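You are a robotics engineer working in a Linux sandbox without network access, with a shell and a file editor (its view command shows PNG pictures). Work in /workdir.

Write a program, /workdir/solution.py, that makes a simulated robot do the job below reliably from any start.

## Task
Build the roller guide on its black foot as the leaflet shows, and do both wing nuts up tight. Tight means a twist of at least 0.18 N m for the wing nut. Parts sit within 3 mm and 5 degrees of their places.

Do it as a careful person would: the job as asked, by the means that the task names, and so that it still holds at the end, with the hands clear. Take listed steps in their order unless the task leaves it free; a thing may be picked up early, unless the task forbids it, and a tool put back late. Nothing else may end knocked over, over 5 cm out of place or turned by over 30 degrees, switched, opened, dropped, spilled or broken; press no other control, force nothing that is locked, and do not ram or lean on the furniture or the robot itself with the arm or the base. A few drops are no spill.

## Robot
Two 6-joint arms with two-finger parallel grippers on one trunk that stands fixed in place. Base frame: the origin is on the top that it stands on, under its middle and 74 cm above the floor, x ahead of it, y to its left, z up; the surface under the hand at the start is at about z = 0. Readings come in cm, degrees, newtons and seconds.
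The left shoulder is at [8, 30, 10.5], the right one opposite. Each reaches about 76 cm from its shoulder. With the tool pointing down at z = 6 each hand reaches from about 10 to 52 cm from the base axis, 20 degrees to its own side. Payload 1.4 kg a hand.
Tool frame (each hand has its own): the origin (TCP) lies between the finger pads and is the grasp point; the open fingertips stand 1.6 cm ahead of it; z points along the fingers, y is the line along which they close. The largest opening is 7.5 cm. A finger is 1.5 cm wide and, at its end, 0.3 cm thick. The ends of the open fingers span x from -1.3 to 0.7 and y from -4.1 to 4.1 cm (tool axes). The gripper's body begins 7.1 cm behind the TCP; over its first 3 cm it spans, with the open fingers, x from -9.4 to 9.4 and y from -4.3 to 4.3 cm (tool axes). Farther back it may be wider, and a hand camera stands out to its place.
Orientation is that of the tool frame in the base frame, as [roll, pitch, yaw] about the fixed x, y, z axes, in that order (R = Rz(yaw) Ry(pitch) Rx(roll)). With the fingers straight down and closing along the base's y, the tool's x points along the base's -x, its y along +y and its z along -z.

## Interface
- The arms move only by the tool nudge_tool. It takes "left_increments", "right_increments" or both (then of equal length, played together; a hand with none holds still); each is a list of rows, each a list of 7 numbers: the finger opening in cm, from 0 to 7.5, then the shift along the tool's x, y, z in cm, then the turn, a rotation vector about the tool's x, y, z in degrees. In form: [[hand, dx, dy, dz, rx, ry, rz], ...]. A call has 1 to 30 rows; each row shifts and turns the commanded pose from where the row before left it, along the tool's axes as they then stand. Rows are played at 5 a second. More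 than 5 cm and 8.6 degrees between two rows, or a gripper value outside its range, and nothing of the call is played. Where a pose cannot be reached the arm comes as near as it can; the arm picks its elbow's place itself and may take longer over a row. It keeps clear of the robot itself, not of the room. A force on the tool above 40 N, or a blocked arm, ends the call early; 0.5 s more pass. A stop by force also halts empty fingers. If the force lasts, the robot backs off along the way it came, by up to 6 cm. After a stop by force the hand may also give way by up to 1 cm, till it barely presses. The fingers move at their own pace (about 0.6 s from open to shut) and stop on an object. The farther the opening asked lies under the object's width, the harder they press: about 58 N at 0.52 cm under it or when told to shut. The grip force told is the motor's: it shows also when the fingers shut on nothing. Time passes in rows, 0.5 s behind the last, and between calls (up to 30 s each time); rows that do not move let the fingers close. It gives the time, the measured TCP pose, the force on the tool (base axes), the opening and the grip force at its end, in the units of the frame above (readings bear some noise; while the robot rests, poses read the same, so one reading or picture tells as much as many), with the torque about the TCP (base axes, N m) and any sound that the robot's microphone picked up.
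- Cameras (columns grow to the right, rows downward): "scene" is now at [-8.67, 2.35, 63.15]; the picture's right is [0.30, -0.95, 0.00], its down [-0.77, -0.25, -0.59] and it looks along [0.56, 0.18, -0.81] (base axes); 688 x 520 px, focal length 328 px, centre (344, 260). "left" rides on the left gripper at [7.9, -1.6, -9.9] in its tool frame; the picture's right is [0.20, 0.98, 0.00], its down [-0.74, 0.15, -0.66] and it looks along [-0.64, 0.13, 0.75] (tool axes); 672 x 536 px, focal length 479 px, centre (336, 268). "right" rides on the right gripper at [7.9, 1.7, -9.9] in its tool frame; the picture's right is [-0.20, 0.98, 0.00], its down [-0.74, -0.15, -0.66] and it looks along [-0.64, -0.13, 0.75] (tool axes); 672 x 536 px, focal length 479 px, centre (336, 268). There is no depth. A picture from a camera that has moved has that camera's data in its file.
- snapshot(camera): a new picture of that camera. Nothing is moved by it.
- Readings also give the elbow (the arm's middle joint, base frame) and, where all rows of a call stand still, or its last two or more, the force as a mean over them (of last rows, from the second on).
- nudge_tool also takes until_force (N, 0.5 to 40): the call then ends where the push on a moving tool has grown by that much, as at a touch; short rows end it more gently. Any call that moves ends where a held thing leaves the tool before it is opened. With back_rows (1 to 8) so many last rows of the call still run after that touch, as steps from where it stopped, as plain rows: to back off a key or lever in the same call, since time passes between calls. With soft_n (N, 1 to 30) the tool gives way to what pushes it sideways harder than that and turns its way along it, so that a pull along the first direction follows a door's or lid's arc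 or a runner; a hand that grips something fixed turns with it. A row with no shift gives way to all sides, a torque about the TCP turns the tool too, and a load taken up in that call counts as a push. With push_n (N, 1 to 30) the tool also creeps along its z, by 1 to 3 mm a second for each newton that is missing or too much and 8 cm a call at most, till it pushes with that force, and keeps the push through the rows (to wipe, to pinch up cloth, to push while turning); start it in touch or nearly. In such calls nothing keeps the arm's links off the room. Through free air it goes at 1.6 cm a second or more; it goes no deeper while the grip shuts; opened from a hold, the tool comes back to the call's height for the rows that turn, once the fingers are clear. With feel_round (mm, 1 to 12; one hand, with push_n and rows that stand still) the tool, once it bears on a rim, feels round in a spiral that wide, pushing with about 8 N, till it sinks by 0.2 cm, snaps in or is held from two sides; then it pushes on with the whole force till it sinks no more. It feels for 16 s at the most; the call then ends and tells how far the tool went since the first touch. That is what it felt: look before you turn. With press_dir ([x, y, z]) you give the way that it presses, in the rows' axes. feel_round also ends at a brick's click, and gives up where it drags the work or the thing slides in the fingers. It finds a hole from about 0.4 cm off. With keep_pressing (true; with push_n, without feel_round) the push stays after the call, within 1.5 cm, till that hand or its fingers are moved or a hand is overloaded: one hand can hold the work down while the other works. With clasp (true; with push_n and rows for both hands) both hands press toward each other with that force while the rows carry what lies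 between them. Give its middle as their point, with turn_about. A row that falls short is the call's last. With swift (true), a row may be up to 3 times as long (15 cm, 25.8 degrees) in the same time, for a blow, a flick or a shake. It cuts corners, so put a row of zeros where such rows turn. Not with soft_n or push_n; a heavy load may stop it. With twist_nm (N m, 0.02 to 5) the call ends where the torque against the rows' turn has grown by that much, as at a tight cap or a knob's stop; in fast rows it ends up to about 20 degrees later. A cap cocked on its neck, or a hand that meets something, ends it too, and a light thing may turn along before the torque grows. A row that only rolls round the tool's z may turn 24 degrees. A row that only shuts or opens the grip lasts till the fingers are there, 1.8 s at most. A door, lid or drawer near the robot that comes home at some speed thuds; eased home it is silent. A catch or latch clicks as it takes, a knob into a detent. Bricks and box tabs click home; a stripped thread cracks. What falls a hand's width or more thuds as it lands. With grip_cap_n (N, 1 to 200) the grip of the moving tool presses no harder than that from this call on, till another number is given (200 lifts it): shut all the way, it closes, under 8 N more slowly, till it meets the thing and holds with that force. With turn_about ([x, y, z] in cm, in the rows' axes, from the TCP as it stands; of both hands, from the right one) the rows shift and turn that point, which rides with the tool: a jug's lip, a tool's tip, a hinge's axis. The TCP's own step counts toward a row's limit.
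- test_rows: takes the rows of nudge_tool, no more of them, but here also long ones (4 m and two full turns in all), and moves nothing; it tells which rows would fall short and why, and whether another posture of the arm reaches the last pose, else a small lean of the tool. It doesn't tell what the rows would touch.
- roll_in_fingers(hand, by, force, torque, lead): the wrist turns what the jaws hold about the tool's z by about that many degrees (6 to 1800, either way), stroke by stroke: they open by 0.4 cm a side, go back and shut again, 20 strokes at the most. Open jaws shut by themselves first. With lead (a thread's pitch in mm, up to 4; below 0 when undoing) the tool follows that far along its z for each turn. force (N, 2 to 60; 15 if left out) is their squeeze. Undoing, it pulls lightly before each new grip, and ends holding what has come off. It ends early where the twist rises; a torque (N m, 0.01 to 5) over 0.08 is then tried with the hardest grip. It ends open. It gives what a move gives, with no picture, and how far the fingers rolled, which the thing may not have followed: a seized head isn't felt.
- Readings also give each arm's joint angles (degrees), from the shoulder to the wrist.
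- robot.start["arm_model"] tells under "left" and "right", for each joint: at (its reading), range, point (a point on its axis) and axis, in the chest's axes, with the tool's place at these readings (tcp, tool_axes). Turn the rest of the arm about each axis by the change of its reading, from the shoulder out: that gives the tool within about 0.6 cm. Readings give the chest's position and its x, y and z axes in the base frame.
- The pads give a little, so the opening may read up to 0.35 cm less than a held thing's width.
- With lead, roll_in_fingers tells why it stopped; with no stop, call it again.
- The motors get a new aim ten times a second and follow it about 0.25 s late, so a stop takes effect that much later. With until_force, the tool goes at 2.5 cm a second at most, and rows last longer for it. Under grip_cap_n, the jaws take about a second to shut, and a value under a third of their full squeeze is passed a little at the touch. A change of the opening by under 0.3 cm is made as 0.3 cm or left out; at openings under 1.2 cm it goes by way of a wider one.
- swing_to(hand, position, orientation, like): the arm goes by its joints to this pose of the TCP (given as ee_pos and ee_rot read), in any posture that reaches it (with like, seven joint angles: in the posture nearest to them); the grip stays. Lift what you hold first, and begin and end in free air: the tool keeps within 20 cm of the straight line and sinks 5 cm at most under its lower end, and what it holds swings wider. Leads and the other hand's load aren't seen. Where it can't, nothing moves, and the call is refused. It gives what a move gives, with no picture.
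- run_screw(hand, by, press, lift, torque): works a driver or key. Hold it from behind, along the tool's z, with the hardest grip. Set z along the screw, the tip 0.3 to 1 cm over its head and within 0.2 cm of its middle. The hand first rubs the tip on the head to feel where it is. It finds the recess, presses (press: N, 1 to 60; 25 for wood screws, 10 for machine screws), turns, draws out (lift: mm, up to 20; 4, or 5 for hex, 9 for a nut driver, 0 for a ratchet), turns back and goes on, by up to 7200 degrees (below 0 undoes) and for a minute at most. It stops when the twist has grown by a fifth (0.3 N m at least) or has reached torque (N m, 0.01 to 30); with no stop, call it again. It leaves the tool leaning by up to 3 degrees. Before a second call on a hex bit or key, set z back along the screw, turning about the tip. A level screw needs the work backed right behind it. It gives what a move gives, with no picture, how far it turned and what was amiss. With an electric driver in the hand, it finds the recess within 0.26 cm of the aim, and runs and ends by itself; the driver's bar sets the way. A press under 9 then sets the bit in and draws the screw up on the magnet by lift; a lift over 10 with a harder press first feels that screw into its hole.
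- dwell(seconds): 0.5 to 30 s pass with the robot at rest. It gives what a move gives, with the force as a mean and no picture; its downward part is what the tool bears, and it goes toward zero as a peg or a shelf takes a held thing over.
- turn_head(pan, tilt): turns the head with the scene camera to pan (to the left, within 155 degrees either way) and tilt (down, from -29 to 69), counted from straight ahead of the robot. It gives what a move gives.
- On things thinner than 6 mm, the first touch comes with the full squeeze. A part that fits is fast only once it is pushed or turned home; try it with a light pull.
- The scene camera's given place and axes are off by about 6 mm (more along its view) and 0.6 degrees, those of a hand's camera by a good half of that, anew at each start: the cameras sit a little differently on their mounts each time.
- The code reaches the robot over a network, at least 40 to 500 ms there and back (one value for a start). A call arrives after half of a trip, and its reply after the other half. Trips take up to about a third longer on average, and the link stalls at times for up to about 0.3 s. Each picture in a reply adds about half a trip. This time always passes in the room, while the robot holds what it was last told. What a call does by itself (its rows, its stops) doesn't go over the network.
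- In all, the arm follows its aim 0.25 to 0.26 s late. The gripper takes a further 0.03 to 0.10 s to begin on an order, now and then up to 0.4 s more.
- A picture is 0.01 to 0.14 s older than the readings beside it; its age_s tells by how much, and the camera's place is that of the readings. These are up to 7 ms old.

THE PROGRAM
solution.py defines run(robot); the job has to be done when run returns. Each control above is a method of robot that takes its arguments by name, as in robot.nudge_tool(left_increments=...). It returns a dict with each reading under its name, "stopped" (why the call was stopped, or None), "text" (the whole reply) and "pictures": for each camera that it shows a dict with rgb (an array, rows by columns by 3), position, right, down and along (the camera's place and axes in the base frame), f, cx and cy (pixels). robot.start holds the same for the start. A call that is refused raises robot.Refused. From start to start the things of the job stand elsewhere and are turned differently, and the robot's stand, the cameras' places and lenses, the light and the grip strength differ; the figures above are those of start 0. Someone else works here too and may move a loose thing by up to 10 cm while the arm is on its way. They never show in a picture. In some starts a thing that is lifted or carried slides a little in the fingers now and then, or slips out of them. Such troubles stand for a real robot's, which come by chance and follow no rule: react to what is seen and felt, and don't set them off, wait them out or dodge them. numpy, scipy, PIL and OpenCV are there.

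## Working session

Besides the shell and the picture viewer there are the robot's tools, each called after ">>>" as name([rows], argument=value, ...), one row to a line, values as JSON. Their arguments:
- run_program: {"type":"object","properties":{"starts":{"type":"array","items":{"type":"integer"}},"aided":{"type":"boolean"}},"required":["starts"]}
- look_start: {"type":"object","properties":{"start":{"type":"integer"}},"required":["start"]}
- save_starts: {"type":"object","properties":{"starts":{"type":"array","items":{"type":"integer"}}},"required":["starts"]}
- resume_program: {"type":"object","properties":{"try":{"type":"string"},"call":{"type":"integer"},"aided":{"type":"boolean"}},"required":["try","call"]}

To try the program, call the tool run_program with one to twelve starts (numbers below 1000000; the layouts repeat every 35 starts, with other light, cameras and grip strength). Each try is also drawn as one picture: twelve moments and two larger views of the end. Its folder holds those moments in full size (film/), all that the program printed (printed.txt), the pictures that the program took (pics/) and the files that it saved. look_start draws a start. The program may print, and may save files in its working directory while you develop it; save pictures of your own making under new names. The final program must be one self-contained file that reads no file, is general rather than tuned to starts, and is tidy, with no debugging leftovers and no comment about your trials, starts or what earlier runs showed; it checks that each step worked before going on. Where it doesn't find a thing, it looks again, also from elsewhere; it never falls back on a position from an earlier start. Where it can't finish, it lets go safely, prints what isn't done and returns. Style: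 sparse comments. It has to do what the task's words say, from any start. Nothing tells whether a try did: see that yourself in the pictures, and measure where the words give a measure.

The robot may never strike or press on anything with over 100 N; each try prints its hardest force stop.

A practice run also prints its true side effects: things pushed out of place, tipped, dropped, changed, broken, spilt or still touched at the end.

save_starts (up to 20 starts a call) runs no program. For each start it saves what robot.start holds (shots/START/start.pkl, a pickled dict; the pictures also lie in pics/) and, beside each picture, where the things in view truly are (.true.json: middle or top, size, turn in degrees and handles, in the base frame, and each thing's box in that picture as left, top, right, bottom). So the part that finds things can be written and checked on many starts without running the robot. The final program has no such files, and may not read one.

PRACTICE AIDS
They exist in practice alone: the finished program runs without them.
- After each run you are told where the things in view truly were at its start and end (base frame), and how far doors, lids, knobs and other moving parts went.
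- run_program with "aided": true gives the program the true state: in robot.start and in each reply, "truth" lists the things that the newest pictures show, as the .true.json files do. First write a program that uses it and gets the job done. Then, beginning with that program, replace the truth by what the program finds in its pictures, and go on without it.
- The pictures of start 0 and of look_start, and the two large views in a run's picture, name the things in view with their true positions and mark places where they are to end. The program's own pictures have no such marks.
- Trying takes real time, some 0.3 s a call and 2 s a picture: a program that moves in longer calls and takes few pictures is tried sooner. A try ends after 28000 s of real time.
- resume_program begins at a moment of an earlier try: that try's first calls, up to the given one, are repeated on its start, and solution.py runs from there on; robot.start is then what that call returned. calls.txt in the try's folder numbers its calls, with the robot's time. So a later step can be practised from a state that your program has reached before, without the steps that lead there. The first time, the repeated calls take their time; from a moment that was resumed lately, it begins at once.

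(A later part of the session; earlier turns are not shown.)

```bash
cd /workdir; cat dev/src/h_spot.py dev/src/i_plan.py
```

```text
# ---------------------------------------------------------------- finding things

HOLDERS = ("stand", "board", "tray")
ROUND = ("axle", "washer", "bush", "roller", "spacer")
NESTS = {"stand": ("axle", [(x, 0, 0.4) for x in STAND_HOLES]),
         "board": ("washer", [(x, -3, 1.7) for x in BOARD_PEGS]),
         "tray": ("spacer", [(x, 0, 0.8) for x in TRAY_PEGS])}
DECKS = {"foot": FOOT_TOP, "stand": 2.2, "board": 0.8, "tray": 0.8}
Sighting = namedtuple("Sighting", "merit kind pose")


def postures(kind):
    """The ways a thing can rest, each as (pose, the yaws worth trying)."""
    radius, _, length = SHAPES[kind].corners.max(0)
    lying = frame((-length / 2, 0, radius)) @ hinge(1, np.pi / 2)
    half = np.arange(0, 180, 12) * DEG
    if kind == "nut":
        return [(np.eye(4), half), (frame((0, 0.85, 0.68)) @ hinge(0, 100 * DEG), np.r_[half, half + np.pi])]
    if kind == "axle":
        return [(lying, half)]
    if kind in ROUND:
        return [(np.eye(4), np.zeros(1))] + [(lying, half)] * (kind != "washer")
    return [(np.eye(4), np.arange(0, 180, 6) * DEG)]


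def clouds(kind, pose):
    return [apply(pose, solid.corners) for solid in SHAPES[kind].solids]


def over(thing, pose, point):
    """Whether a point lies above the foot or a holder."""
    return np.all(np.abs(apply(inverse(pose), point[None])[0, :2]) < SHAPES[thing].corners.max(0)[:2])


def find_leaflet(picture):
    """The likeliest pose of the leaflet in a scene picture, and its merit."""
    red, blue, light = np.moveaxis(picture.colour - picture.wood, -1, 0)
    woody = ((np.abs(red) < 0.06) & (np.abs(blue) < 0.06) & (light > -0.5)).astype(np.float32)
    edges = (np.hypot(*(norm(slope) for slope in picture.slopes)) > 5 * picture.faint).astype(np.float32)
    printed = np.minimum(cv2.GaussianBlur(edges, (0, 0), 2.5) / 0.4, 1) * (1 - woody)

    def on_sheet(across, heights):
        return np.array([(0.58 * z, y, z) for y in across for z in heights])

    across, heights = np.linspace(-19, 19, 9), np.linspace(2, 24.5, 7)
    cues = ((on_sheet(across, heights), printed, 2), (on_sheet((-24.5, 24.5), heights), printed, -1),
            (on_sheet(across, [0.9]), woody, -1), (on_sheet(across, [0]) - 1.5 * X, woody, 1))
    tries = np.mgrid[20:90:2.5, -60:61:3, -70:71:7].reshape(3, -1).T
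    for step in (1, 0.3, 0):
        poses = inverse(picture.pose) @ frame(tries * (1, 1, 0)) @ hinge(2, tries[:, 2] * DEG)
        merits = sum(weight * sample(image, picture.project(apply(poses, points))).mean(1)
                     for points, image, weight in cues)
        best = tries[merits.argmax()]
        tries = best + step * np.mgrid[-3:3:9j, -3:3:9j, -7:7:9j].reshape(3, -1).T
    return merits.max(), standing(*best[:2], 0, best[2] * DEG)


def locate_leaflet(pictures):
    """The leaflet's pose from the picture that shows it best, drawn to its edges."""
    (_, pose), picture = max(((find_leaflet(picture), picture) for picture in pictures), key=lambda entry: entry[0][0])
    shape, cov = SHAPES["leaflet"], np.diag(slack(2.5, 0.3, 1.0, 4) ** 2)
    expected = inverse(picture.pose) @ pose
    guesses = search(picture, shape, expected, cov, np.ones(picture.size[::-1], np.float32), np.random.default_rng(0))
    fit = max((Fit(picture, shape, expected, cov, [], guess) for _, guess in guesses + [(0, expected)]),
              key=lambda fit: fit.score)
    pose = picture.pose @ fit.pose if fit.score > 0.5 else pose
    return standing(*pose[:2, 3], 0, heading(pose))


def swollen(mask, cells):
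    disc = cv2.getStructuringElement(cv2.MORPH_ELLIPSE, (2 * cells + 1,) * 2)
    return cv2.dilate(mask.astype(np.uint8), disc) > 0


class TopView:
    """A picture laid onto the table's plane, in which things are spotted by their silhouettes."""

    CELL = 0.15

    def __init__(self, picture, camera, low, high, screens=()):
        self.eye, self.low = camera[:3, 3], np.asarray(low, float)
        cells = np.dstack(np.meshgrid(*(np.arange(a, b, self.CELL) for a, b in zip(low, high)), [0.0]))
        seen = apply(inverse(camera), cells)
        pixels = picture.project(seen)
        self.shown = picture.inside(pixels, 0) & (seen[..., 2] > 2)
        for solid, to_solid in screens:
            self.shown[self.shown] = ~solid.hides(apply(to_solid, seen[self.shown]), to_solid[:3, 3], 0.25)
        colour = sample(picture.colour - picture.wood.astype(np.float32), pixels)
        change = colour
        for scale in ((0.08, 0.08, 0.5), (0.05, 0.06, 0.2)):
            woody = (norm(change / scale) < 1) & self.shown
            weight = woody[..., None].astype(np.float32)
            sums = cv2.blur(np.dstack([colour * weight, weight]), (45, 45))
            change = colour - sums[..., :3] / (sums[..., 3:] + 0.02)
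        red, blue, light = np.moveaxis(change, -1, 0)
        self.odd = (norm(change / (0.06, 0.07, 0.22)) > 1) | ~self.shown
        self.blue = blue - red > 0.48
        self.orange = (red > 0.15) & (red > -0.55 * blue)
        self.gold = (blue < -0.14) & ~self.orange
        self.black = (light < -0.55) & (blue > 0.05) & ~swollen(self.blue, 2)
        self.grey = self.odd & ~swollen(self.blue | self.orange | self.gold, 2)
        self.white = self.odd & (light > -0.05) & ~self.gold
        self.ground, self.dim = ~self.odd | self.blue, light < -0.8

    def cells(self, points):
        reach = self.eye[2] / np.maximum(self.eye[2] - points[..., 2:], 3)
        return ((self.eye + (points - self.eye) * reach)[..., :2] - self.low) / self.CELL

    def paint(self, canvas, clouds, corner=0, grow=0):
        """Draw the silhouettes of clouds of points."""
        for points in clouds:
            hull = cv2.convexHull((16 * (self.cells(points) - corner)).astype(np.int32))
            cv2.fillConvexPoly(canvas, hull, 1, shift=4)
            if grow:
                cv2.polylines(canvas, [hull], True, 1, int(2 * grow / self.CELL), shift=4)
        return canvas

    def silhouette(self, clouds, grow=0):
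        return self.paint(np.zeros(self.shown.shape, np.uint8), clouds, grow=grow) > 0

    def hide(self, clouds, grow):
        self.shown &= ~self.silhouette(clouds, grow)

    def place(self, cell, height):
        """The point at a height that is seen in front of a cell."""
        return self.eye + (np.r_[self.low + self.CELL * cell, 0] - self.eye) * (1 - height / self.eye[2])

    def matches(self, kind, mask, cell, scope, decks):
        """For each way a thing may rest near a cell, how much of a mask it explains, and the sighting."""
        shape = SHAPES[kind]
        rim = int(max(0.6, 0.25 * shape.radius) / self.CELL)
        for rest, yaws in postures(kind):
            middle = apply(rest, shape.middle[None])[0, 2]
            deck = max([DECKS[thing] for thing, pose in decks
                        if over(thing, pose, self.place(cell, DECKS[thing] + middle))], default=0)
            spot = frame(self.place(cell, deck + middle) - middle * Z)
            half = int(norm(self.cells(apply(spot @ rest, shape.corners)) - cell).max() * 1.15) + rim
            size = (2 * (half + scope) + 1,) * 2
            shown, filled = (cv2.getRectSubPix(np.pad(image, 1).view(np.uint8), size, (cell + 1).tolist(), None, cv2.CV_32F)
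                             for image in (self.shown, mask & self.shown))
            for yaw in yaws:
                pose = spot @ hinge(2, yaw) @ rest
                stamp = self.paint(np.zeros((2 * half + 1,) * 2, np.float32), clouds(kind, pose), cell - half)
                hits, area, near = (cv2.matchTemplate(image, pattern, cv2.TM_CCORR) for image, pattern in
                                    ((filled, stamp), (shown, stamp), (filled, np.float32(swollen(stamp, rim)))))
                merits = hits / (np.maximum(area, 0.5 * area + 0.4 * stamp.sum()) + near - hits)
                _, merit, _, best = cv2.minMaxLoc(merits)
                shift = self.place(cell + best - scope, deck + middle) - self.place(cell, deck + middle)
                merit -= 0.07 * (lean(rest) > 1)
                yield merit ** 2 * hits[best[::-1]], Sighting(merit, kind, frame(shift) @ pose)

    def spot(self, kinds, seeds, mask, areas, least, decks=()):
        """Things that fill the mask around those blobs of seeds whose area lies in a range."""
        _, labels, stats, _ = cv2.connectedComponentsWithStats((seeds & self.shown).view(np.uint8))
        sizes = stats[:, 4] * self.CELL ** 2
        found = []
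        for label in np.flatnonzero((sizes > areas[0]) & (sizes < areas[1])):
            blob = (labels == label) & seeds
            around = swollen(blob, 11) & ~swollen(blob, 5)
            if self.ground[around].mean() < 0.55 or blob[[0, -1]].any() or blob[:, [0, -1]].any():
                continue
            while (blob & self.shown).sum() * self.CELL ** 2 > areas[0]:
                cells = np.argwhere(blob & self.shown)[:, ::-1]
                cell, scope = cells.mean(0).round(), int(0.3 * np.ptp(cells, axis=0).max()) + 8
                matches = [match for kind in kinds for match in self.matches(kind, mask, cell, scope, decks)]
                _, best = max(matches, key=lambda match: match[0])
                covered = self.silhouette(clouds(best.kind, best.pose), 0.45)
                if best.merit < least or not (covered & blob & self.shown).any():
                    break
                found.append(best)
                blob &= ~covered
                if best.kind not in DECKS:
                    self.shown &= ~covered
        return found

    def big_things(self):
        """The foot and the holders."""
        laden = swollen(self.blue | self.gold | self.orange, 2)
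        found = self.spot(["foot"], self.black, self.odd & ~self.blue, (30, 400), 0.6)
        found += self.spot(HOLDERS, self.blue, laden, (20, 500), 0.5)
        for k, (merit, kind, pose) in enumerate(found):
            if kind == "board":
                pose = max(pose, pose @ hinge(2, np.pi), key=lambda T: self.gold[self.silhouette(
                    [apply(T @ frame(nest), SHAPES["washer"].corners) for nest in NESTS[kind][1]])].sum())
                found[k] = Sighting(merit, kind, pose)
        return found

    def parts(self, decks, close=False):
        """The parts on the table and on the decks, each given as (kind, pose). Steel on a deck shows only from close."""
        found = []
        for thing, pose in decks:
            if thing == "foot" and close:
                cells = self.silhouette(clouds(thing, pose), 0.3)
                self.ground |= cells
                self.grey &= ~(cells & swollen(self.dim, 1))
                self.hide(clouds(thing, pose)[1:] + [apply(pose, circle(0.75, FOOT_TOP, x)) for x in SOCKETS], 0.15)
            kind, nests = NESTS.get(thing, (None, ()))
            for nest in nests:
                cloud = clouds(kind, pose @ frame(nest))
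                cells = self.silhouette(cloud) & self.shown
                filling = self.gold if kind == "washer" else self.odd & ~self.blue
                merit = filling[cells].sum() / (cells.sum() + 20)
                if merit > (0.3 if thing == "tray" else 0.15):
                    found.append(Sighting(merit, kind, pose @ frame(nest)))
                    self.hide(cloud, 0.45)
        turned = ~swollen(~swollen(self.orange | self.white, 4), 3)
        found += self.spot(["roller", "bush"], self.orange, turned, (0.8, 40), 0.4, decks)
        found += self.spot(["washer"], self.gold, self.gold, (2, 20), 0.45, decks)
        for thing, pose in decks if not close else ():
            self.hide(clouds(thing, pose), 0.75)
        found += self.spot(["rail"], self.grey, self.grey, (20, 150), 0.55)
        return found + self.spot(["spacer", "nut", "axle"], self.grey, self.grey, (1.1, 25), 0.45, decks)
# ---------------------------------------------------------------- choosing grasps

# A seat's heights: the top of its pin, the narrow mouth, where the part is let go and where it rests.
Seat = namedtuple("Seat", "kind x top mouth release rest")
SEATS = ([Seat("axle", x, FOOT_TOP, FOOT_TOP, 0.45, 0.4) for x in SOCKETS]
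         + [Seat("washer", x, 5.8, 5.8, 4.4, 1.6) for x in SOCKETS]
         + [Seat("bush", x, 5.8, 5.8, 4.0, 1.9) for x in SOCKETS]
         + [Seat("roller", x, 5.8, 4.7, 3.4, 1.9) for x in SOCKETS]
         + [Seat("spacer", x, STUD_TOP, STUD_TOP, 5.0, 1.6) for x in STUDS]
         + [Seat("rail", 0.0, STUD_TOP, STUD_TOP, 4.8, 4.8)]
         + [Seat("nut", x, STUD_TOP, STUD_TOP, 6.1, 6.0) for x in STUDS])
# For each part: how high on it the pads lie, how much higher for a leaning hand, and its width there.
GRIPS = {"axle": (3.7, 1.0, 0.8), "washer": (-0.2, 0, 2.4), "bush": (1.3, 0.9, 1.4), "roller": (1.0, 0.9, 3.2),
         "spacer": (1.6, 1.0, 1.3), "rail": (0.9, 0, 3.0), "nut": (0.55, 0, 1.3)}
OVER_PINS, NUT_OPENING = 7.6, 5.0
PRESS, TWIST = 20.0, 0.55
SPINS = np.arange(0, 360, 15) * DEG
TILTS = np.r_[-65:45:5, 45:66:2.5] * DEG
STROKE_TILTS = np.array([0, 6, -6, 12, -12]) * DEG
Transfer = namedtuple("Transfer", "cost arm flip grasp width opening goal relay")
Stroke = namedtuple("Stroke", "ease tilt low high")


def upright(pose):
    return lean(pose) < 45 * DEG


def flips(kind, pose):
    """The frames in which a part looks alike; a lying tube can be stood on either end."""
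    if kind not in ROUND or upright(pose):
        return [np.eye(4)]
    return [np.eye(4), frame(SHAPES[kind].corners[:, 2].max() * Z) @ hinge(0, np.pi)]


def at_rest(kind, pose):
    """The pose in which a part settles that is let go just over the table."""
    rest, axis = (np.eye(4), 0) if upright(pose) else (postures(kind)[-1][0], 2)
    settled = hinge(2, np.arctan2(*pose[1::-1, axis]) - np.arctan2(*rest[1::-1, axis])) @ rest
    middle = SHAPES[kind].middle[None]
    return frame((apply(pose, middle) - apply(settled, middle))[0] * (1, 1, 0)) @ settled


def flat_washer(kind, pose):
    """Whether a part is so thin and lies so that the finger tips must touch what it lies on."""
    return kind == "washer" and pose[2, 3] < FOOT_TOP + 0.05


def grasps(kind, pose, tilt, along):
    """Tool poses in a part's frame that pinch it with level jaws and tilted fingers; and the width."""
    height, higher, width = GRIPS[kind]
    spins = SPINS if kind in ROUND else np.array([0, np.pi])
    if not upright(pose):
        spins = np.arctan2(-pose[2:3, 1], -pose[2:3, 0]) + np.pi * (tilt > 0)
        tilt += np.pi / 2 - np.pi * (tilt > 0)
        if kind == "nut":
            height, width = 1.3, 3.2
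    height += higher * np.clip(abs(tilt) / (20 * DEG) - 1.75, 0, 1)
    tools = pose @ frame((along, 0, height)) @ pointing(spins, tilt) @ frame(-PAD)
    floor = apply(pose, SHAPES[kind].corners)[:, 2].min() + 0.13
    if kind == "washer":
        floor = floor - 0.15 if flat_washer(kind, pose) else 0
    lift = (floor - apply(tools, finger_corners(width))[..., 2].min(1)).clip(0)
    return inverse(pose) @ raised(tools, lift)[lift < 0.7], width


def above(tools, height):
    """Tool poses higher up, and drawn back the more, the more they lean."""
    return frame(height * (Z - 0.25 * tools[..., :3, 2] * (1, 1, 0))) @ tools


def awkwardness(arm, q):
    """A cost for postures that twist the wrist or lie near the end of a joint's range."""
    room = arm.room(q)
    costs = (q[..., 4] / (60 * DEG)) ** 2 + (q[..., 5] / (120 * DEG)) ** 2 + (2 - room / (6 * DEG)).clip(0) ** 2
    return np.where(room > 2.5 * DEG, costs, np.inf)


def cheapest(arm, stages, opening, obstacles, least, doubt=0.0, bound=np.inf):
    """Of several ways, each a row of tool poses, the index and cost of the best. Doubt shuffles them."""
    best = None
    if stages.size:
        q = arm.reach(stages)
        costs = awkwardness(arm, q).max(1) + doubt * np.random.default_rng(int(100 * doubt)).random(len(q))
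        for k in np.argsort(costs):
            if costs[k] >= bound:
                break
            space = clearance(arm, q[k], opening, obstacles).min()
            cost = costs[k] + 1.5 * max(2.2 - space, 0) ** 2
            if space > least and cost < bound:
                best, bound = k, cost
    return best, bound


def seat_poses(foot, seat):
    """The poses in which a part may be let go at its seat."""
    return foot @ standing(seat.x, 0, seat.release) @ hinge(2, SPINS[::12] if seat.kind == "rail" else SPINS)


def putting(goals, grasp):
    """For each goal, the tool's poses at it, part way up and clear of the pins."""
    heights = np.outer(np.maximum(OVER_PINS - goals[:, 2, 3], 2.5), (0, 0.4, 1))
    return raised((goals @ grasp)[:, None], heights)


def turning(arm, foot, x, height, yaws, tilt):
    """The postures that hold a nut at a height on a stud, with the hand at some yaws."""
    place = apply(foot, np.array([(x, 0, height + GRIPS["nut"][0])]))[0]
    return arm.reach(frame(place) @ pointing(yaws, tilt) @ frame(-PAD))


def plan_stroke(arm, foot, x, obstacles, tilts, least):
    """The tilt with which a hand can give the nut on a stud half a turn, and its least and greatest yaw."""
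    stud = apply(foot, x * X[None])[0] - arm.base
    bearing = np.arctan2(stud[1], stud[0])
    yaws, best = bearing + np.arange(-130, 131, 5) * DEG, None
    for tilt in tilts if norm(stud[:2]) < 48 else ():
        q, higher = (turning(arm, foot, x, height, yaws, tilt) for height in (6.2, 7.4))
        ease = np.minimum(arm.room(q), arm.room(higher)) / (8 * DEG)
        free = ease > 0
        space = np.minimum(clearance(arm, q[free], NUT_OPENING, obstacles),
                           self_gap(arm, q + arm.pushing(q, PAD, PRESS))[free])
        ease[free] = np.minimum(ease[free], 0.4 + 2 * (space - SNUG))
        windows = np.lib.stride_tricks.sliding_window_view(ease, 38).min(1).clip(max=0.8)
        k = np.argmax(windows - 0.02 * np.abs(yaws[:len(windows)] + np.pi / 2 - bearing))
        if windows[k] > (best.ease + 0.1 if best else least):
            spare = np.argmin(np.r_[ease[k:], 0] > min(least, 0.3)) - 1
            best = Stroke(windows[k], tilt, yaws[k], yaws[k + spare])
        if best and best.ease > 0.7:
            break
    return best


def best_transfer(arms, kind, pose, goals, obstacles, doubt=0.0, bound=np.inf):
    """The best way to take a part from a pose to one of its goals, or None.

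    Each arm comes with the cost of putting it to work and the tilts that it may use.
    """
    def slant(tilt):
        return abs(tilt) if upright(pose) == upright(goals[0]) else max(abs(tilt), np.pi / 2 - abs(tilt))

    best, least = None, max(SNUG - doubt / 3, 0.2)
    options = [(switch + (slant(tilt) / (40 * DEG)) ** 2 + abs(along) / 2 + 2 * (play < 1), arm, tilt, along, play)
               for arm, switch, tilts in arms for tilt in tilts if slant(tilt) < 66 * DEG for play in (1.6, 0.8)
               for along in ((0, 2, -2) if kind == "rail" else (0,))]
    options.sort(key=lambda option: option[0])
    for (cost, arm, tilt, along, play), flip in itertools.product(options, flips(kind, pose)):
        if cost >= bound:
            break
        holds, width = grasps(kind, pose @ flip, tilt, along)
        tools = pose @ flip @ holds
        k, taking = cheapest(arm, np.stack([tools, above(tools, 2), above(tools, 5)], 1), width + play,
                             obstacles[arm], least, doubt, bound - cost)
        if k is not None:
            j, giving = cheapest(arm, putting(goals, holds[k]), width + 1.4, obstacles[arm], least, 0,
                                 bound - cost - taking)
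            if j is not None:
                bound = cost + taking + giving
                best = Transfer(bound, arm, flip, holds[k], width, width + play, goals[j], False)
    return best
```

```bash
cd /workdir; cat dev/src/j_bench.py
```

```text
# ---------------------------------------------------------------- the bench

HIGH = np.array([0, -32, 78, 99, 0, 0]) * DEG
PARKED = np.array([115, 10, 60, 90, 0, 0]) * DEG
HEAD_SWEEPS = ([(45, 55), (0, 55), (-45, 55)], [(25, 48), (-20, 48), (70, 62), (-75, 66)])
SURE = 3.0
GOOD = {"nut": 0.5, "leaflet": 0.5}
NUDGE, SHOVE = slack(0.25, 0.01, 0.1, 2), slack(1.2, 0.01, 0.1, 8)


def good(body, fit):
    return fit.score > GOOD.get(body.kind, 0.6)


def merged(sightings):
    """One sighting for each group that shows the same thing, with the merits added up."""
    groups = []
    for sighting in sorted(sightings, key=lambda s: -s.merit):
        reach = 5.0 if sighting.kind in DECKS else 2.4
        group = next((g for g in groups if TINTS[g[0].kind] == TINTS[sighting.kind]
                      and norm(centre(g[0]) - centre(sighting)) < reach), None)
        group.append(sighting) if group else groups.append([sighting])
    for group in groups:
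        parties = ([s for s in group if s.kind == leader.kind and upright(s.pose) == upright(leader.pose)]
                   for leader in group)
        party = max(parties, key=lambda members: sum(s.merit ** 3 for s in members))
        shift = np.mean([centre(s) for s in party], 0) - centre(party[0])
        yield Sighting(sum(s.merit for s in party), party[0].kind, frame(shift * (1, 1, 0)) @ party[0].pose)


def centre(sighting):
    return apply(sighting.pose, SHAPES[sighting.kind].middle[None])[0]


class Bench:
    """The things on the table as far as they are known, and the ways of looking at them."""

    def __init__(self, robot):
        self.robot, self.belief = robot, Belief()
        self.arms = [Arm(robot, name, self.belief) for name in ("left", "right")]
        self.bodies, self.built, self.calibrated = [], [], []
        self.foot = self.leaflet = None
        self.surveys = 0
        for arm in self.arms:
            jaws = self.add("jaws", np.eye(4), slack(0.02, 0.02, 0.1, 0.1), arm)
            view = View(robot.start["pictures"][arm.name], arm, arm.opening)
            fit = view.measure(jaws, [])
            if fit.score > 0.3:
                self.belief.update(view.relative(jaws), fit)
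            self.forget(jaws)

    def add(self, kind, pose, sigmas, holder=None, trust=0.0):
        self.bodies.append(Body(self.belief, kind, pose, sigmas, holder, trust))
        return self.bodies[-1]

    def forget(self, body):
        for child in [other for other in self.bodies if other.holder is body]:
            self.forget(child)
        if body in self.bodies:
            self.bodies.remove(body)
            self.belief.spare.append(body.part)

    def loose(self):
        """The holders and the parts that are neither built in nor held."""
        kept = [self.foot, self.leaflet] + self.built + [arm.load for arm in self.arms]
        return [body for body in self.bodies if body not in kept]

    def obstacles(self, mover, *ignored):
        """Points on the things and on the other arm; with no mover, on all of the robot's stand."""
        points = [apply(body.pose(), BACKDROP if body is self.leaflet else body.shape.skin)
                  for body in self.bodies if body not in ignored and body.holder not in self.arms]
        points += [COLUMN + arm.base * (1, 1, 0) for arm in self.arms if arm is not mover]
        return np.vstack(points + [TRUNK] * (mover is None))

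    # ------------------------------------------------------------ moving

    def travel(self, arm, goal, grip=None):
        """Go to a posture, over the things on the table."""
        opening, obstacles = max(arm.opening, grip or 0), self.obstacles(arm)
        path, margin = route(arm, arm.q, goal, opening, obstacles)
        if margin < -0.3:
            ends = [np.r_[q[0], HIGH[1:]] for q in (arm.q, goal)]
            legs = [route(arm, a, b, opening, obstacles) for a, b in zip([arm.q] + ends, ends + [goal])]
            if min(leg[1] for leg in legs) > margin:
                path, margin = np.vstack([leg[0] for leg in legs]), min(leg[1] for leg in legs)
        if margin < -0.3:
            say('route margin', margin)
        self.move(arm, path, 3.5, grip=grip)

    def move(self, arm, path, pace, **options):
        if not arm.follow(path, pace, **options):
            raise Setback(f"the {arm.name} arm was stopped: {arm.stopped}")

    def rise(self, arm, height, pace=1.5):
        """Lift the hand, swerving where it cannot go straight up."""
        start = arm.pose()
        for back in (0, 0.25, -0.25, 0.6, -0.6, 1.2):
            way = height * (Z - back * unit((start[:3, 3] - arm.base) * (1, 1, 0)))
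            path = arm.line(raised(start, min(height, 2.0)), frame(way) @ start)
            if (arm.room(path).min() > min(arm.room(arm.q), 2 * DEG) - DEG
                    and self_gap(arm, path).min() > min(self_gap(arm, arm.q) - 0.2, 0.3)):
                break
        else:
            path = arm.lowered(arm.q, np.zeros((1, 3)), start[2, 3] + height)
        self.move(arm, path, pace)

    def park(self, arm):
        parked = PARKED * (np.sign(arm.base[1]), 1, 1, 1, 1, 1)
        if norm(arm.q - parked) > 10 * DEG:
            high = np.r_[arm.q[0], HIGH[1:]]
            rise = route(arm, arm.q, high, arm.opening, self.obstacles(arm))[0] if self.bodies else high
            self.move(arm, np.vstack([rise, np.r_[parked[0], HIGH[1:]], parked]), 4.0)

    # ------------------------------------------------------------ the scene camera

    def survey(self):
        """Find everything anew, with the arms out of the way."""
        for arm in self.arms:
            self.park(arm)
        pictures = []
        for pan, tilt in HEAD_SWEEPS[self.surveys % 2]:
            self.robot.turn_head(pan=pan, tilt=tilt)
            pictures.append(Picture(self.robot.snapshot(camera="scene")["pictures"]["scene"]))
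        self.surveys += 1
        if not self.leaflet:
            self.leaflet = self.add("leaflet", locate_leaflet(pictures), slack(1.2, 0.05, 0.5, 2))
        for body in self.loose():
            self.forget(body)
        tops = [self.table_in(picture) for picture in pictures]
        bigs = [[s for s in top.big_things() if self.on_bench(centre(s))] for top in tops]
        decks = {s.kind: s for s in sorted(merged(sum(bigs, [])), key=lambda s: s.merit)}.values()
        for deck in decks:
            self.enter(deck._replace(merit=deck.merit / len(tops)), 1.1)
        if not self.foot:
            raise Lost("the foot was not seen")
        parts = []
        for top, own in zip(tops, bigs):
            own = dict(next((s for s in own if s.kind == deck.kind and norm(centre(s) - centre(deck)) < 4), deck)[1:]
                       for deck in decks)
            foot = nearest_twin(own.get("foot", self.foot.pose()), self.foot.pose())
            top.hide([cloud for body in self.built for cloud in clouds(body.kind, foot @ body.local())], 0.9)
            parts += [s for s in top.parts(own.items()) if self.on_bench(centre(s))]
        for part in sorted(merged(parts), key=lambda s: -s.merit):
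            self.enter(part._replace(merit=part.merit / len(tops)), 1.1)
        say('survey', *['%s(%.0f,%.0f)%.1f' % (b.kind[:3], *b.middle()[:2], b.trust) for b in self.bodies])

    def table_in(self, picture):
        top = TopView(picture, picture.pose, (-25, -70), (88, 85))
        for arm in self.arms:
            top.hide(arm_clouds(arm, arm.q, arm.opening), 1.2)
        top.hide([solid.corners for solid in POLE], 1.5)
        top.hide([apply(self.leaflet.pose(), np.array(leaflet(18)))], 1.0)
        return top

    def on_bench(self, place):
        behind = apply(inverse(self.leaflet.pose()), place[None])[0, 0]
        return -68 < behind < 16 and min(norm(place - arm.base) for arm in self.arms) < 75

    def enter(self, sighting, error):
        """Take a sighting into the list of things."""
        trust, kind, pose = sighting
        if kind == "foot":
            if not self.foot:
                far_end_first = pose if pose[:2, 0] @ (self.arms[0].base - pose[:3, 3])[:2] > 0 else pose @ hinge(2, np.pi)
                self.foot = self.add(kind, far_end_first, slack(error, yaw=4), trust=trust)
            elif not self.foot.trust or norm(centre(sighting) - self.foot.middle()) < 15:
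                pose = nearest_twin(pose, self.foot.pose())
                if norm(gap(pose, self.foot.pose()) * (1, 1, 0, 0, 0, 12)) > 3.5:
                    self.foot.reset(pose, slack(1.6, yaw=6))
            return
        for holder in self.bodies:
            nested, nests = NESTS.get(holder.kind, (None, ()))
            for nest in nests if nested == kind and upright(pose) else ():
                if norm(pose[:3, 3] - apply(holder.pose(), np.array([nest]))[0]) < 2.2 and abs(pose[2, 3] - nest[2]) < 0.1:
                    for twin in [b for b in self.bodies if b.holder is holder and norm(b.local()[:3, 3] - nest) < 1]:
                        self.forget(twin)
                    self.add(kind, frame(nest), slack(0.1, 0.02, 1.0 if kind == "axle" else 0.2), holder, trust)
                    return
        if trust < 0.35 and any(body.trust > trust and norm(apply(body.pose(), body.shape.skin) - centre(sighting)).min()
                                < 1.6 for body in self.loose() if body.kind not in DECKS or pose[2, 3] < 0.75):
            return
        yaw = 30 if kind == "nut" else 12 if not upright(pose) else 0 if kind in ROUND else 5
        body = self.add(kind, pose, slack(error, yaw=yaw), trust=trust)
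        if kind in NESTS and sum(part.kind == NESTS[kind][0] for part in self.built) < len(NESTS[kind][1]):
            for nest in NESTS[kind][1]:
                self.enter(Sighting(0.01, NESTS[kind][0], body.pose() @ frame(nest)), error)

    # ------------------------------------------------------------ the hand cameras

    def look(self, arm):
        view = View(self.robot.snapshot(camera=arm.name)["pictures"][arm.name], arm, arm.opening)
        arm.q = view.q
        return view

    def track(self, view, body, *drifts, wary=False):
        """Learn from a body in a picture; if it fits badly, allow that it has drifted. Gives the fit."""
        fit, drifted = view.measure(body, self.bodies), None
        for drift in drifts:
            if wary or fit.score < 0.75:
                other = view.measure(body, self.bodies, drift)
                if other.score > max(fit.score + 0.07, 0.45) and other.length > 0.6 * fit.length:
                    fit, drifted = other, drift
        before = body.local()
        if fit.score > 0.45 and (body.trust >= SURE or good(body, fit)):
            if drifted is not None:
                body.loosen(drifted)
            self.belief.update(view.relative(body), fit)
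            body.trust = SURE
        note(body, fit, before, drifted)
        return fit

    def look_round(self, view, part, radius=13.0):
        """Make sure of the things that stand near a part; the large ones come first."""
        place = part.middle()
        near = [body for body in self.loose() + [self.foot, self.leaflet] if body is not part and (
            body is part.holder or norm(apply(body.pose(), body.shape.skin) - place).min() < radius)]
        doubtful = []
        for body in sorted(near, key=lambda body: (body is not part.holder, -body.shape.radius)):
            if body.kind in DECKS or body.trust < SURE:
                fit = self.track(view, body, *[NUDGE] * (body.kind in DECKS))
                if body.trust < SURE and fit.share > 0.7 and body.kind in GRIPS and not body.holder:
                    doubtful.append(body)
        return doubtful

    def spot(self, view, place):
        """Enter the loose parts that a hand camera sees around a place."""
        top = TopView(view, view.camera(), place[:2] - 17, place[:2] + 17, view.gripper())
        decks = [(body.kind, body.pose()) for body in self.bodies if body.kind in DECKS]
        top.hide([apply(self.leaflet.pose(), np.array(leaflet(18)))], 1.0)
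        top.hide([solid.corners + arm.base * (1, 1, 0) for arm in self.arms for solid in ARM_BASE] + [POLE[0].corners], 1.0)
        top.hide([cloud for body in self.built for cloud in clouds(body.kind, body.pose())], 0.3)
        for sighting in (s for s in top.parts(decks, close=True) if self.on_bench(centre(s))):
            twins = [body for body in self.loose() if TINTS[body.kind] == TINTS[sighting.kind]
                     and norm(body.middle() - centre(sighting)) < 2.8]
            if all(twin.trust < SURE for twin in twins):
                for twin in twins:
                    self.forget(twin)
                say('spotted', sighting.kind, centre(sighting), sighting.merit)
                self.enter(sighting._replace(merit=1 + sighting.merit), 0.7)

    def viewpoints(self, arm, place, count):
        """Postures, unlike one another, from which the hand camera sees a place."""
        bearing = np.arctan2(*(place - arm.base)[1::-1])
        yaw, pitch, distance = np.array(list(itertools.product(
            (0, 45, -45, 80, -80), (10, 0, 25, 40, 55, -15, -30), (24, 20, 29, 36)))).T
        sight = unit(arm.nominal_mount[:3, 2] + 0.3 * Z + 0.1 * X)
        q = arm.reach(frame(place) @ pointing(bearing + yaw * DEG, pitch * DEG)
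                      @ frame(-arm.nominal_mount[:3, 3] - np.outer(distance, sight)))
        free = (arm.room(q) > 4 * DEG) & (apply(arm.true(q), hand_corners(arm, OPEN))[..., 2].min(1) > 8.5)
        space = np.zeros(len(q))
        space[free] = clearance(arm, q[free], OPEN, self.obstacles(arm))
        costs = np.abs(pitch) / 90 + (distance - 24).clip(0) / 12 + (pitch < 0) * 0.5 + 2 * (3.2 - space).clip(0)
        q, costs, chosen = q[space > 1.6], costs[space > 1.6], []
        for _ in range(min(count, len(q))):
            apart = np.min([norm(q - other) for other in chosen], 0) if chosen else -awkwardness(arm, q)
            chosen.append(q[np.argmax(apart - costs - 99 * (apart == 0) * bool(chosen))])
        for _ in range(len(chosen)):
            yield chosen.pop(int(np.argmin(norm(np.array(chosen) - arm.q)) if _ else 0))

    def make_way(self, arm):
        for other in self.arms:
            if other is not arm:
                self.park(other)

    def ready(self, arm, part):
        """Clear the way for an arm; at its first use, learn its errors by looking at a thing from all round."""
        self.make_way(arm)
        if arm not in self.calibrated:
            mark = self.foot if norm(self.foot.middle() - arm.base) < 56 else part
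            seen = 0
            for q in self.viewpoints(arm, mark.middle() * (1, 1, 0.5), 7):
                self.travel(arm, q, OPEN)
                view = self.look(arm)
                seen += good(mark, self.track(view, mark, SHOVE))
            if seen < 3:
                raise Lost(f"the {mark.kind} is not where it was seen")
            self.calibrated.append(arm)
```

```bash
cd /workdir; sed -n 1,330p dev/src/k_job.py
```

```text
# ---------------------------------------------------------------- moving parts about

PINCHED = np.array([0.06, 0.03, 0.06, 0.6 * DEG, 1.3 * DEG, 0.6 * DEG])
SLID = np.array([0.1, 0.01, 0.1, 0.3 * DEG, 6 * DEG, 0.3 * DEG])
DEPTH_DOUBT = {"spacer": 0.04, "roller": 0.08}
EASY = 7.0


class Handler(Bench):
    """Takes parts up and sets them down."""

    def __init__(self, robot):
        super().__init__(robot)
        self.stale, self.doubt = True, 0.0

    def recover(self):
        """Get the hands up out of whatever they were doing."""
        for arm in self.arms:
            if not arm.load and arm.grip == 0:
                arm.relax()
                arm.set_grip(min(arm.opening + 1.4, OPEN))
            lowest = arm.pose()[2, 3] - (5.5 if arm.load else 1.6)
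            if lowest < OVER_PINS - 1:
                self.rise(arm, min(OVER_PINS - lowest, 6.0))

    def holds(self, arm):
        return arm.opening > max(arm.load.width - 0.42, 0.3)

    def stock(self, kind):
        return [body for body in self.loose() if body.kind == kind and body.failures < 3]

    def candidate(self, kind):
        """The part to go for: a sure and near one, or failing that a thing of its colour."""
        if not self.stock(kind) and self.doubt > 1.5:
            grid = np.mgrid[-8:75:17, -55:65:17, 0:1].reshape(3, -1).T
            grid = sorted(filter(self.on_bench, grid), key=lambda place: (place[1] < -15, norm(place - self.foot.middle())))
            self.search(kind, [(self.foot.middle() * (1, 1, 0), 4)] + [(place, 1) for place in grid])
        parts = self.stock(kind) or [body for body in self.loose() if TINTS[body.kind] == TINTS[kind]
                                     and body.trust < 0.6 and not body.holder and body.failures < 3]
        if not parts:
            raise Lost(f"no {kind} was seen")
        return min(parts, key=lambda body: norm(body.middle() - self.arms[0].base) / 100
                   - min(body.trust, 0.3) * 4 + body.failures)

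    def search(self, kind, places):
        """Look at places, each from so many sides, till one more part of a kind is found. False if none is."""
        wanted = len(self.stock(kind)) + 1
        for place, sides in places:
            arm = min(self.arms, key=lambda arm: norm(place - arm.base) - 20 * (arm in self.calibrated))
            self.make_way(arm)
            for q in self.viewpoints(arm, place, sides):
                self.travel(arm, q, OPEN)
                view = self.look(arm)
                self.track(view, self.foot, NUDGE)
                self.spot(view, place)
                for part in self.stock(kind):
                    if 1 <= part.trust < SURE and not good(part, self.track(view, part)):
                        self.forget(part)
                if len(self.stock(kind)) >= wanted:
                    return True
        return False

    def choices(self):
        """The arms, each with the cost of putting it to work."""
        return [(arm, 0.7 * (arm not in self.calibrated) + 0.8 * (abs(arm.q[0]) > 110 * DEG)) for arm in self.arms]

    def stroke(self, arm, foot, x, tilts=STROKE_TILTS, least=0.4):
        return plan_stroke(arm, foot, x, self.obstacles(arm, self.foot, *self.built), tilts, least)

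    def plan(self, part, seat):
        """How to take a part to its seat, or else to a free place from which that is more easily done."""
        obstacles, best = {arm: self.obstacles(arm, part) for arm in self.arms}, None
        for rest, arms, goals in self.stations(part, seat, obstacles):
            transfer = best_transfer(arms, part.kind, part.pose(), goals, obstacles, self.doubt,
                                     best.cost - rest if best else np.inf)
            if transfer:
                best = transfer._replace(cost=transfer.cost + rest, relay=rest > 0)
            if best and best.cost < EASY + self.doubt + rest:
                break
        return best

    def stations(self, part, seat, obstacles):
        """Where a part may go: to its seat, to stand elsewhere, or to lie so that it can be stood up.

        Gives the cost of what is then left to do, the arms for the move, and the goals.
        """
        def handy(pose, arms, goals, bound):
            return len(goals) and best_transfer(arms, part.kind, pose, goals, obstacles, bound=bound)

        def stands(spot):
            yaws, twins = ([0], SPINS) if part.kind in ROUND else (SPINS[:12:2], SPINS[::12])
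            return np.reshape([pose @ hinge(2, twins) for pose in spot @ hinge(2, yaws)
                               if part.kind != "axle" and handy(pose, fitters, seats, 5.5)], (-1, 4, 4))

        foot, lying = self.foot.pose(), not upright(part.pose())
        seats = seat_poses(foot, seat)
        takers = fitters = [(arm, cost, TILTS) for arm, cost in self.choices()]
        if seat.kind == "nut":
            strokes = {arm: self.stroke(arm, foot, seat.x, least=0.3) for arm in self.arms}
            fitters = [(arm, cost, [strokes[arm].tilt]) for arm, cost in self.choices() if strokes[arm]]
        yield 0, fitters, seats
        spots = []
        for spot in self.free_places(part, [fitter[0] for fitter in fitters]):
            spots.append((spot, stands(spot)))
            if len(spots[-1][1]):
                yield 2.5, takers, spots[-1][1]
        for spot, goals in spots[:4] * lying:
            arms, goals = (fitters, seats) if part.kind == "axle" else (takers, goals)
            poses = [pose for pose in spot @ hinge(2, SPINS[::2]) @ postures(part.kind)[-1][0]
                     if handy(pose, arms, goals, EASY - 0.5)]
            if poses:
                yield 8.0, takers, np.array(poses)

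    def free_places(self, part, fitters):
        """Some free places on the table, handy both from a part and for the arms that would fit it."""
        known = [body.middle() for body in self.bodies] + [arm.base for arm in self.arms]
        hull = ConvexHull(np.array(known)[:, :2]).equations
        places = np.mgrid[8:56:2.5, -40:50:2.5, 0:1].reshape(3, -1).T
        room = KDTree(self.obstacles(None, part) * (1, 1, 0)).query(places)[0] - part.shape.radius
        free = (room > 2.0) & ((places[:, :2] @ hull[:, :2].T + hull[:, 2]).max(1) < -2)
        taker = min(self.arms, key=lambda arm: norm(part.middle() - arm.base))
        for arm in fitters:
            reach = [norm((places - one.base)[:, :2]) for one in (arm, taker)]
            costs = (np.abs(reach[0] - 31) - 6).clip(0) + 0.7 * (reach[1] - 38).clip(0) + 1.5 * (6 - room).clip(0)
            costs = np.where(free, costs + 0.1 * norm(places - part.middle()), np.inf)
            for _ in range(4):
                k = costs.argmin()
                if costs[k] < np.inf:
                    yield standing(*places[k], np.arctan2(*(places[k] - arm.base)[1::-1]))
                    costs[norm(places - places[k]) < 6] = np.inf

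    def fetch(self, seat):
        """Take up a part for a seat, or move one nearer."""
        part = self.candidate(seat.kind)
        part.failures += 1
        transfer = self.plan(part, seat) if part.kind == seat.kind else None
        say('plan', part.kind, part.middle(), *show(transfer))
        for _ in range(4):
            arm = transfer.arm if transfer else min(self.arms, key=lambda arm: norm(part.middle() - arm.base))
            self.ready(arm, part)
            if transfer:
                self.hover(part, transfer)
            else:
                for q in self.viewpoints(arm, part.middle(), 1):
                    self.travel(arm, q, OPEN)
            part = self.inspect(arm, part, seat.kind)
            transfer = self.plan(part, seat)
            say('replan', *show(transfer))
            if not transfer:
                raise Setback(f"no way to take the {part.kind}")
            step = gap(above(part.pose() @ transfer.flip @ transfer.grasp, 5), arm.pose())
            if transfer.arm is arm and norm(step[:3]) < 2.5 and norm(step[3:]) < 20 * DEG:
                break
        else:
            raise Setback(f"the {part.kind} could not be approached")
        part.reframe(transfer.flip)
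        self.clasp(part, transfer)
        self.lift(part, transfer)
        if transfer.relay:
            self.set_down(arm, transfer.goal)

    def hover(self, part, transfer):
        goal = transfer.arm.reach(above(part.pose() @ transfer.flip @ transfer.grasp, 5))
        self.travel(transfer.arm, goal, transfer.opening)

    def inspect(self, arm, part, kind):
        """Make sure of a part under the hand, or find one of the wanted kind nearby."""
        view, place = self.look(arm), part.middle()
        doubtful = self.look_round(view, part)
        if part.trust < SURE and not upright(part.pose()):
            self.spot(view, place)
        found = part in self.bodies and good(part, self.track(view, part, NUDGE if part.holder else SHOVE))
        if not found and part.holder and not good(part.holder, view.measure(part.holder, self.bodies)):
            raise Lost(f"the {part.holder.kind} is not where it was seen")
        for body in doubtful + [part] * (not found):
            self.forget(body)
        if doubtful or not found:
            self.spot(view, place)
        if found and part.kind == kind:
            return part
        for other in sorted(self.loose(), key=lambda body: norm(body.middle() - place)):
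            if other.kind == kind and 1 <= other.trust < SURE and good(other, self.track(view, other)):
                return other
        raise Setback(f"no {kind} where one was expected")

    def clasp(self, part, transfer):
        """Go down round a part and shut the fingers on it."""
        def tool():
            return part.pose() @ transfer.grasp

        def go_down(goal, height):
            if norm(goal[:3, 3] - arm.base) < 45:
                return self.move(arm, arm.line(above(goal, height), goal), 1.0)
            q, level = arm.reach(goal), apply(goal, PAD[None])[0, 2]
            self.move(arm, arm.lowered(arm.q, PAD[None], level + 4), 1.5)
            arm.edge_to(arm.lowered(q, PAD[None], level + 3))
            self.move(arm, arm.lowered(arm.q, PAD[None], level), 0.6)

        arm, offset, height = transfer.arm, np.zeros(3), 2.5
        if arm.grip != transfer.opening:
            arm.set_grip(transfer.opening)
        for _ in range(3):
            go_down(frame(offset) @ tool(), height)
            if self.track(self.look(arm), part, NUDGE, SHOVE).score < 0.35:
                raise Setback(f"the {part.kind} is not between the fingers")
            miss = (arm.pose() - tool())[:3, 3]
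            say('at grasp', gap(arm.pose(), tool())[:3] * 10)
            if norm(miss / (0.35, 0.35, 0.22)) < 1:
                break
            offset, height = -0.5 * unit(miss) * min(norm(miss), 0.4), 1.0 + norm(miss)
        if flat_washer(part.kind, part.pose()):
            self.move(arm, arm.lowered(arm.q, np.zeros((1, 3)), tool()[2, 3] - 0.4), 0.3)
        arm.set_grip(0)
        say('shut', arm.opening, arm.force)
        if not -0.45 < arm.opening - transfer.width < (0.9 if part.kind == "rail" else 0.25):
            raise Lost(f"the fingers did not close on the {part.kind}")

    def lift(self, part, transfer):
        """Lift a part, which the pads have centred and set square; how far off the camera it is stays in doubt."""
        arm, pads = transfer.arm, frame(PAD)
        miss = gap(part.pose() @ transfer.grasp @ pads, arm.pose() @ pads) * (1, 0, 1, 0, 1, 0)
        held = pads @ small(miss) @ inverse(transfer.grasp @ pads)
        sight = unit(apply(held, part.shape.middle[None])[0] - arm.nominal_mount[:3, 3]) * (1, 0, 1)
        part.reset(held, np.vstack([np.diag(PINCHED), np.r_[sight * DEPTH_DOUBT.get(part.kind, 0.18), 0, 0, 0]]), arm)
        arm.load, part.width = part, min(transfer.width, arm.opening + 0.15)
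        self.rise(arm, 4)
        self.check_load(arm, self.look(arm))
        say('in hand', gap(part.local(), inverse(transfer.grasp)) * [10, 10, 10, 57.3, 57.3, 57.3])

    def check_load(self, arm, view):
        """Follow a held part, which may have slid down between the pads."""
        if not self.holds(arm):
            raise Setback(f"the {arm.load.kind} slipped out")
        slide = np.vstack([np.diag(SLID), np.r_[arm.pose()[2, :3] * (0.4, 0, 0.4), 0, 0, 0]])
        if self.track(view, arm.load, slide, wary=True).score < 0.5:
            self.track(view, arm.load, np.vstack([2.5 * slide, np.diag(slack(0.05, 0.05, 8, 8))]))

    def let_go(self, arm, pose, sigmas, holder=None):
        part, arm.load = arm.load, None
        arm.set_grip(arm.opening + 1.5)
        part.reset(pose, sigmas, holder)
        return part

    def set_down(self, arm, goal):
        part = arm.load
        self.travel(arm, arm.reach(raised(goal, 4) @ inverse(part.local())))
        view = self.look(arm)
        self.check_load(arm, view)
        self.look_round(view, part)
        self.move(arm, arm.line(*(raised(goal, z) @ inverse(part.local()) for z in (1.0, -0.2))), 0.6)
        say('set down', part.pose()[:3, 3], arm.force)
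        self.let_go(arm, at_rest(part.kind, part.pose()), slack(0.3, yaw=0 if part.kind in ROUND and upright(goal) else 6))
        part.failures = -1
        self.rise(arm, 4)

    def put_aside(self, arm):
        """Set a held part down wherever there is room."""
        part, obstacles = arm.load, self.obstacles(arm)
        for spot, (rest, _) in itertools.product(self.free_places(part, [arm]), postures(part.kind)):
            rolls = SPINS if part.kind in ROUND and not upright(rest) else np.zeros(1)
            goals = (spot @ hinge(2, SPINS)[:, None] @ rest @ hinge(2, rolls)).reshape(-1, 4, 4)
            depth = -apply(goals @ inverse(part.local()), finger_corners(part.width))[..., 2].min(1)
            goals = raised(goals, depth.clip(0))[depth < 0.9]
            k, _ = cheapest(arm, raised((goals @ inverse(part.local()))[:, None], np.array([0, 4])),
                            part.width + 1.4, obstacles, 0.1)
            if k is not None:
                return self.set_down(arm, goals[k])
        raise Setback(f"no room to set the {part.kind} down")


# ---------------------------------------------------------------- the job

PATIENCE = 6
OFFSETS = 0.17 * np.array([(0, 0), (1, 0), (-1, 0), (2, 0), (0.3, 0.9), (0.3, -0.9), (-2, 0), (0, 0), (1.5, 0.8), (1.5, -0.8)])


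class Job(Handler):
    def vacant(self):
        return [seat for seat in SEATS if seat not in [part.seat for part in self.built]]

    def nuts(self):
        return [part for part in self.built if part.kind == "nut"]

    def build(self):
        """Work till all is done; after a setback, begin the step anew and a little differently."""
        setbacks = 0
        for _ in range(120):
            try:
                if setbacks:
                    self.recover()
                for arm in self.arms:
                    if arm.load and not self.holds(arm):
                        self.retrieve(arm)
                if self.stale:
                    self.survey()
                    self.stale = False
                if not self.step():
                    return
                setbacks = 0
                keep(self)
            except (Setback, self.robot.Refused) as setback:
                say('SETBACK', setback)
                setbacks += 1
                self.stale |= isinstance(setback, Lost)
                if setbacks > PATIENCE:
                    raise
            self.doubt = 0.6 * setbacks
        raise Setback("too many setbacks")

    def step(self):
        """Do the next thing. False when nothing is left."""
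        seat = next(iter(self.vacant()), None)
        holder = next((arm for arm in self.arms if arm.load), None)
        nut = min(self.nuts(), key=lambda nut: (nut.tight, nut.tested), default=None)
        if holder:
            self.insert(holder, seat)
        elif nut and not (nut.tight and (seat or nut.tested)):
            self.screw(nut)
        elif seat:
            if seat.kind == "nut":
                self.make_room()
            self.fetch(seat)
            for arm in self.arms:
                if arm.load:
                    self.insert(arm, seat)
        else:
            return False
        return True

    def retrieve(self, arm):
```

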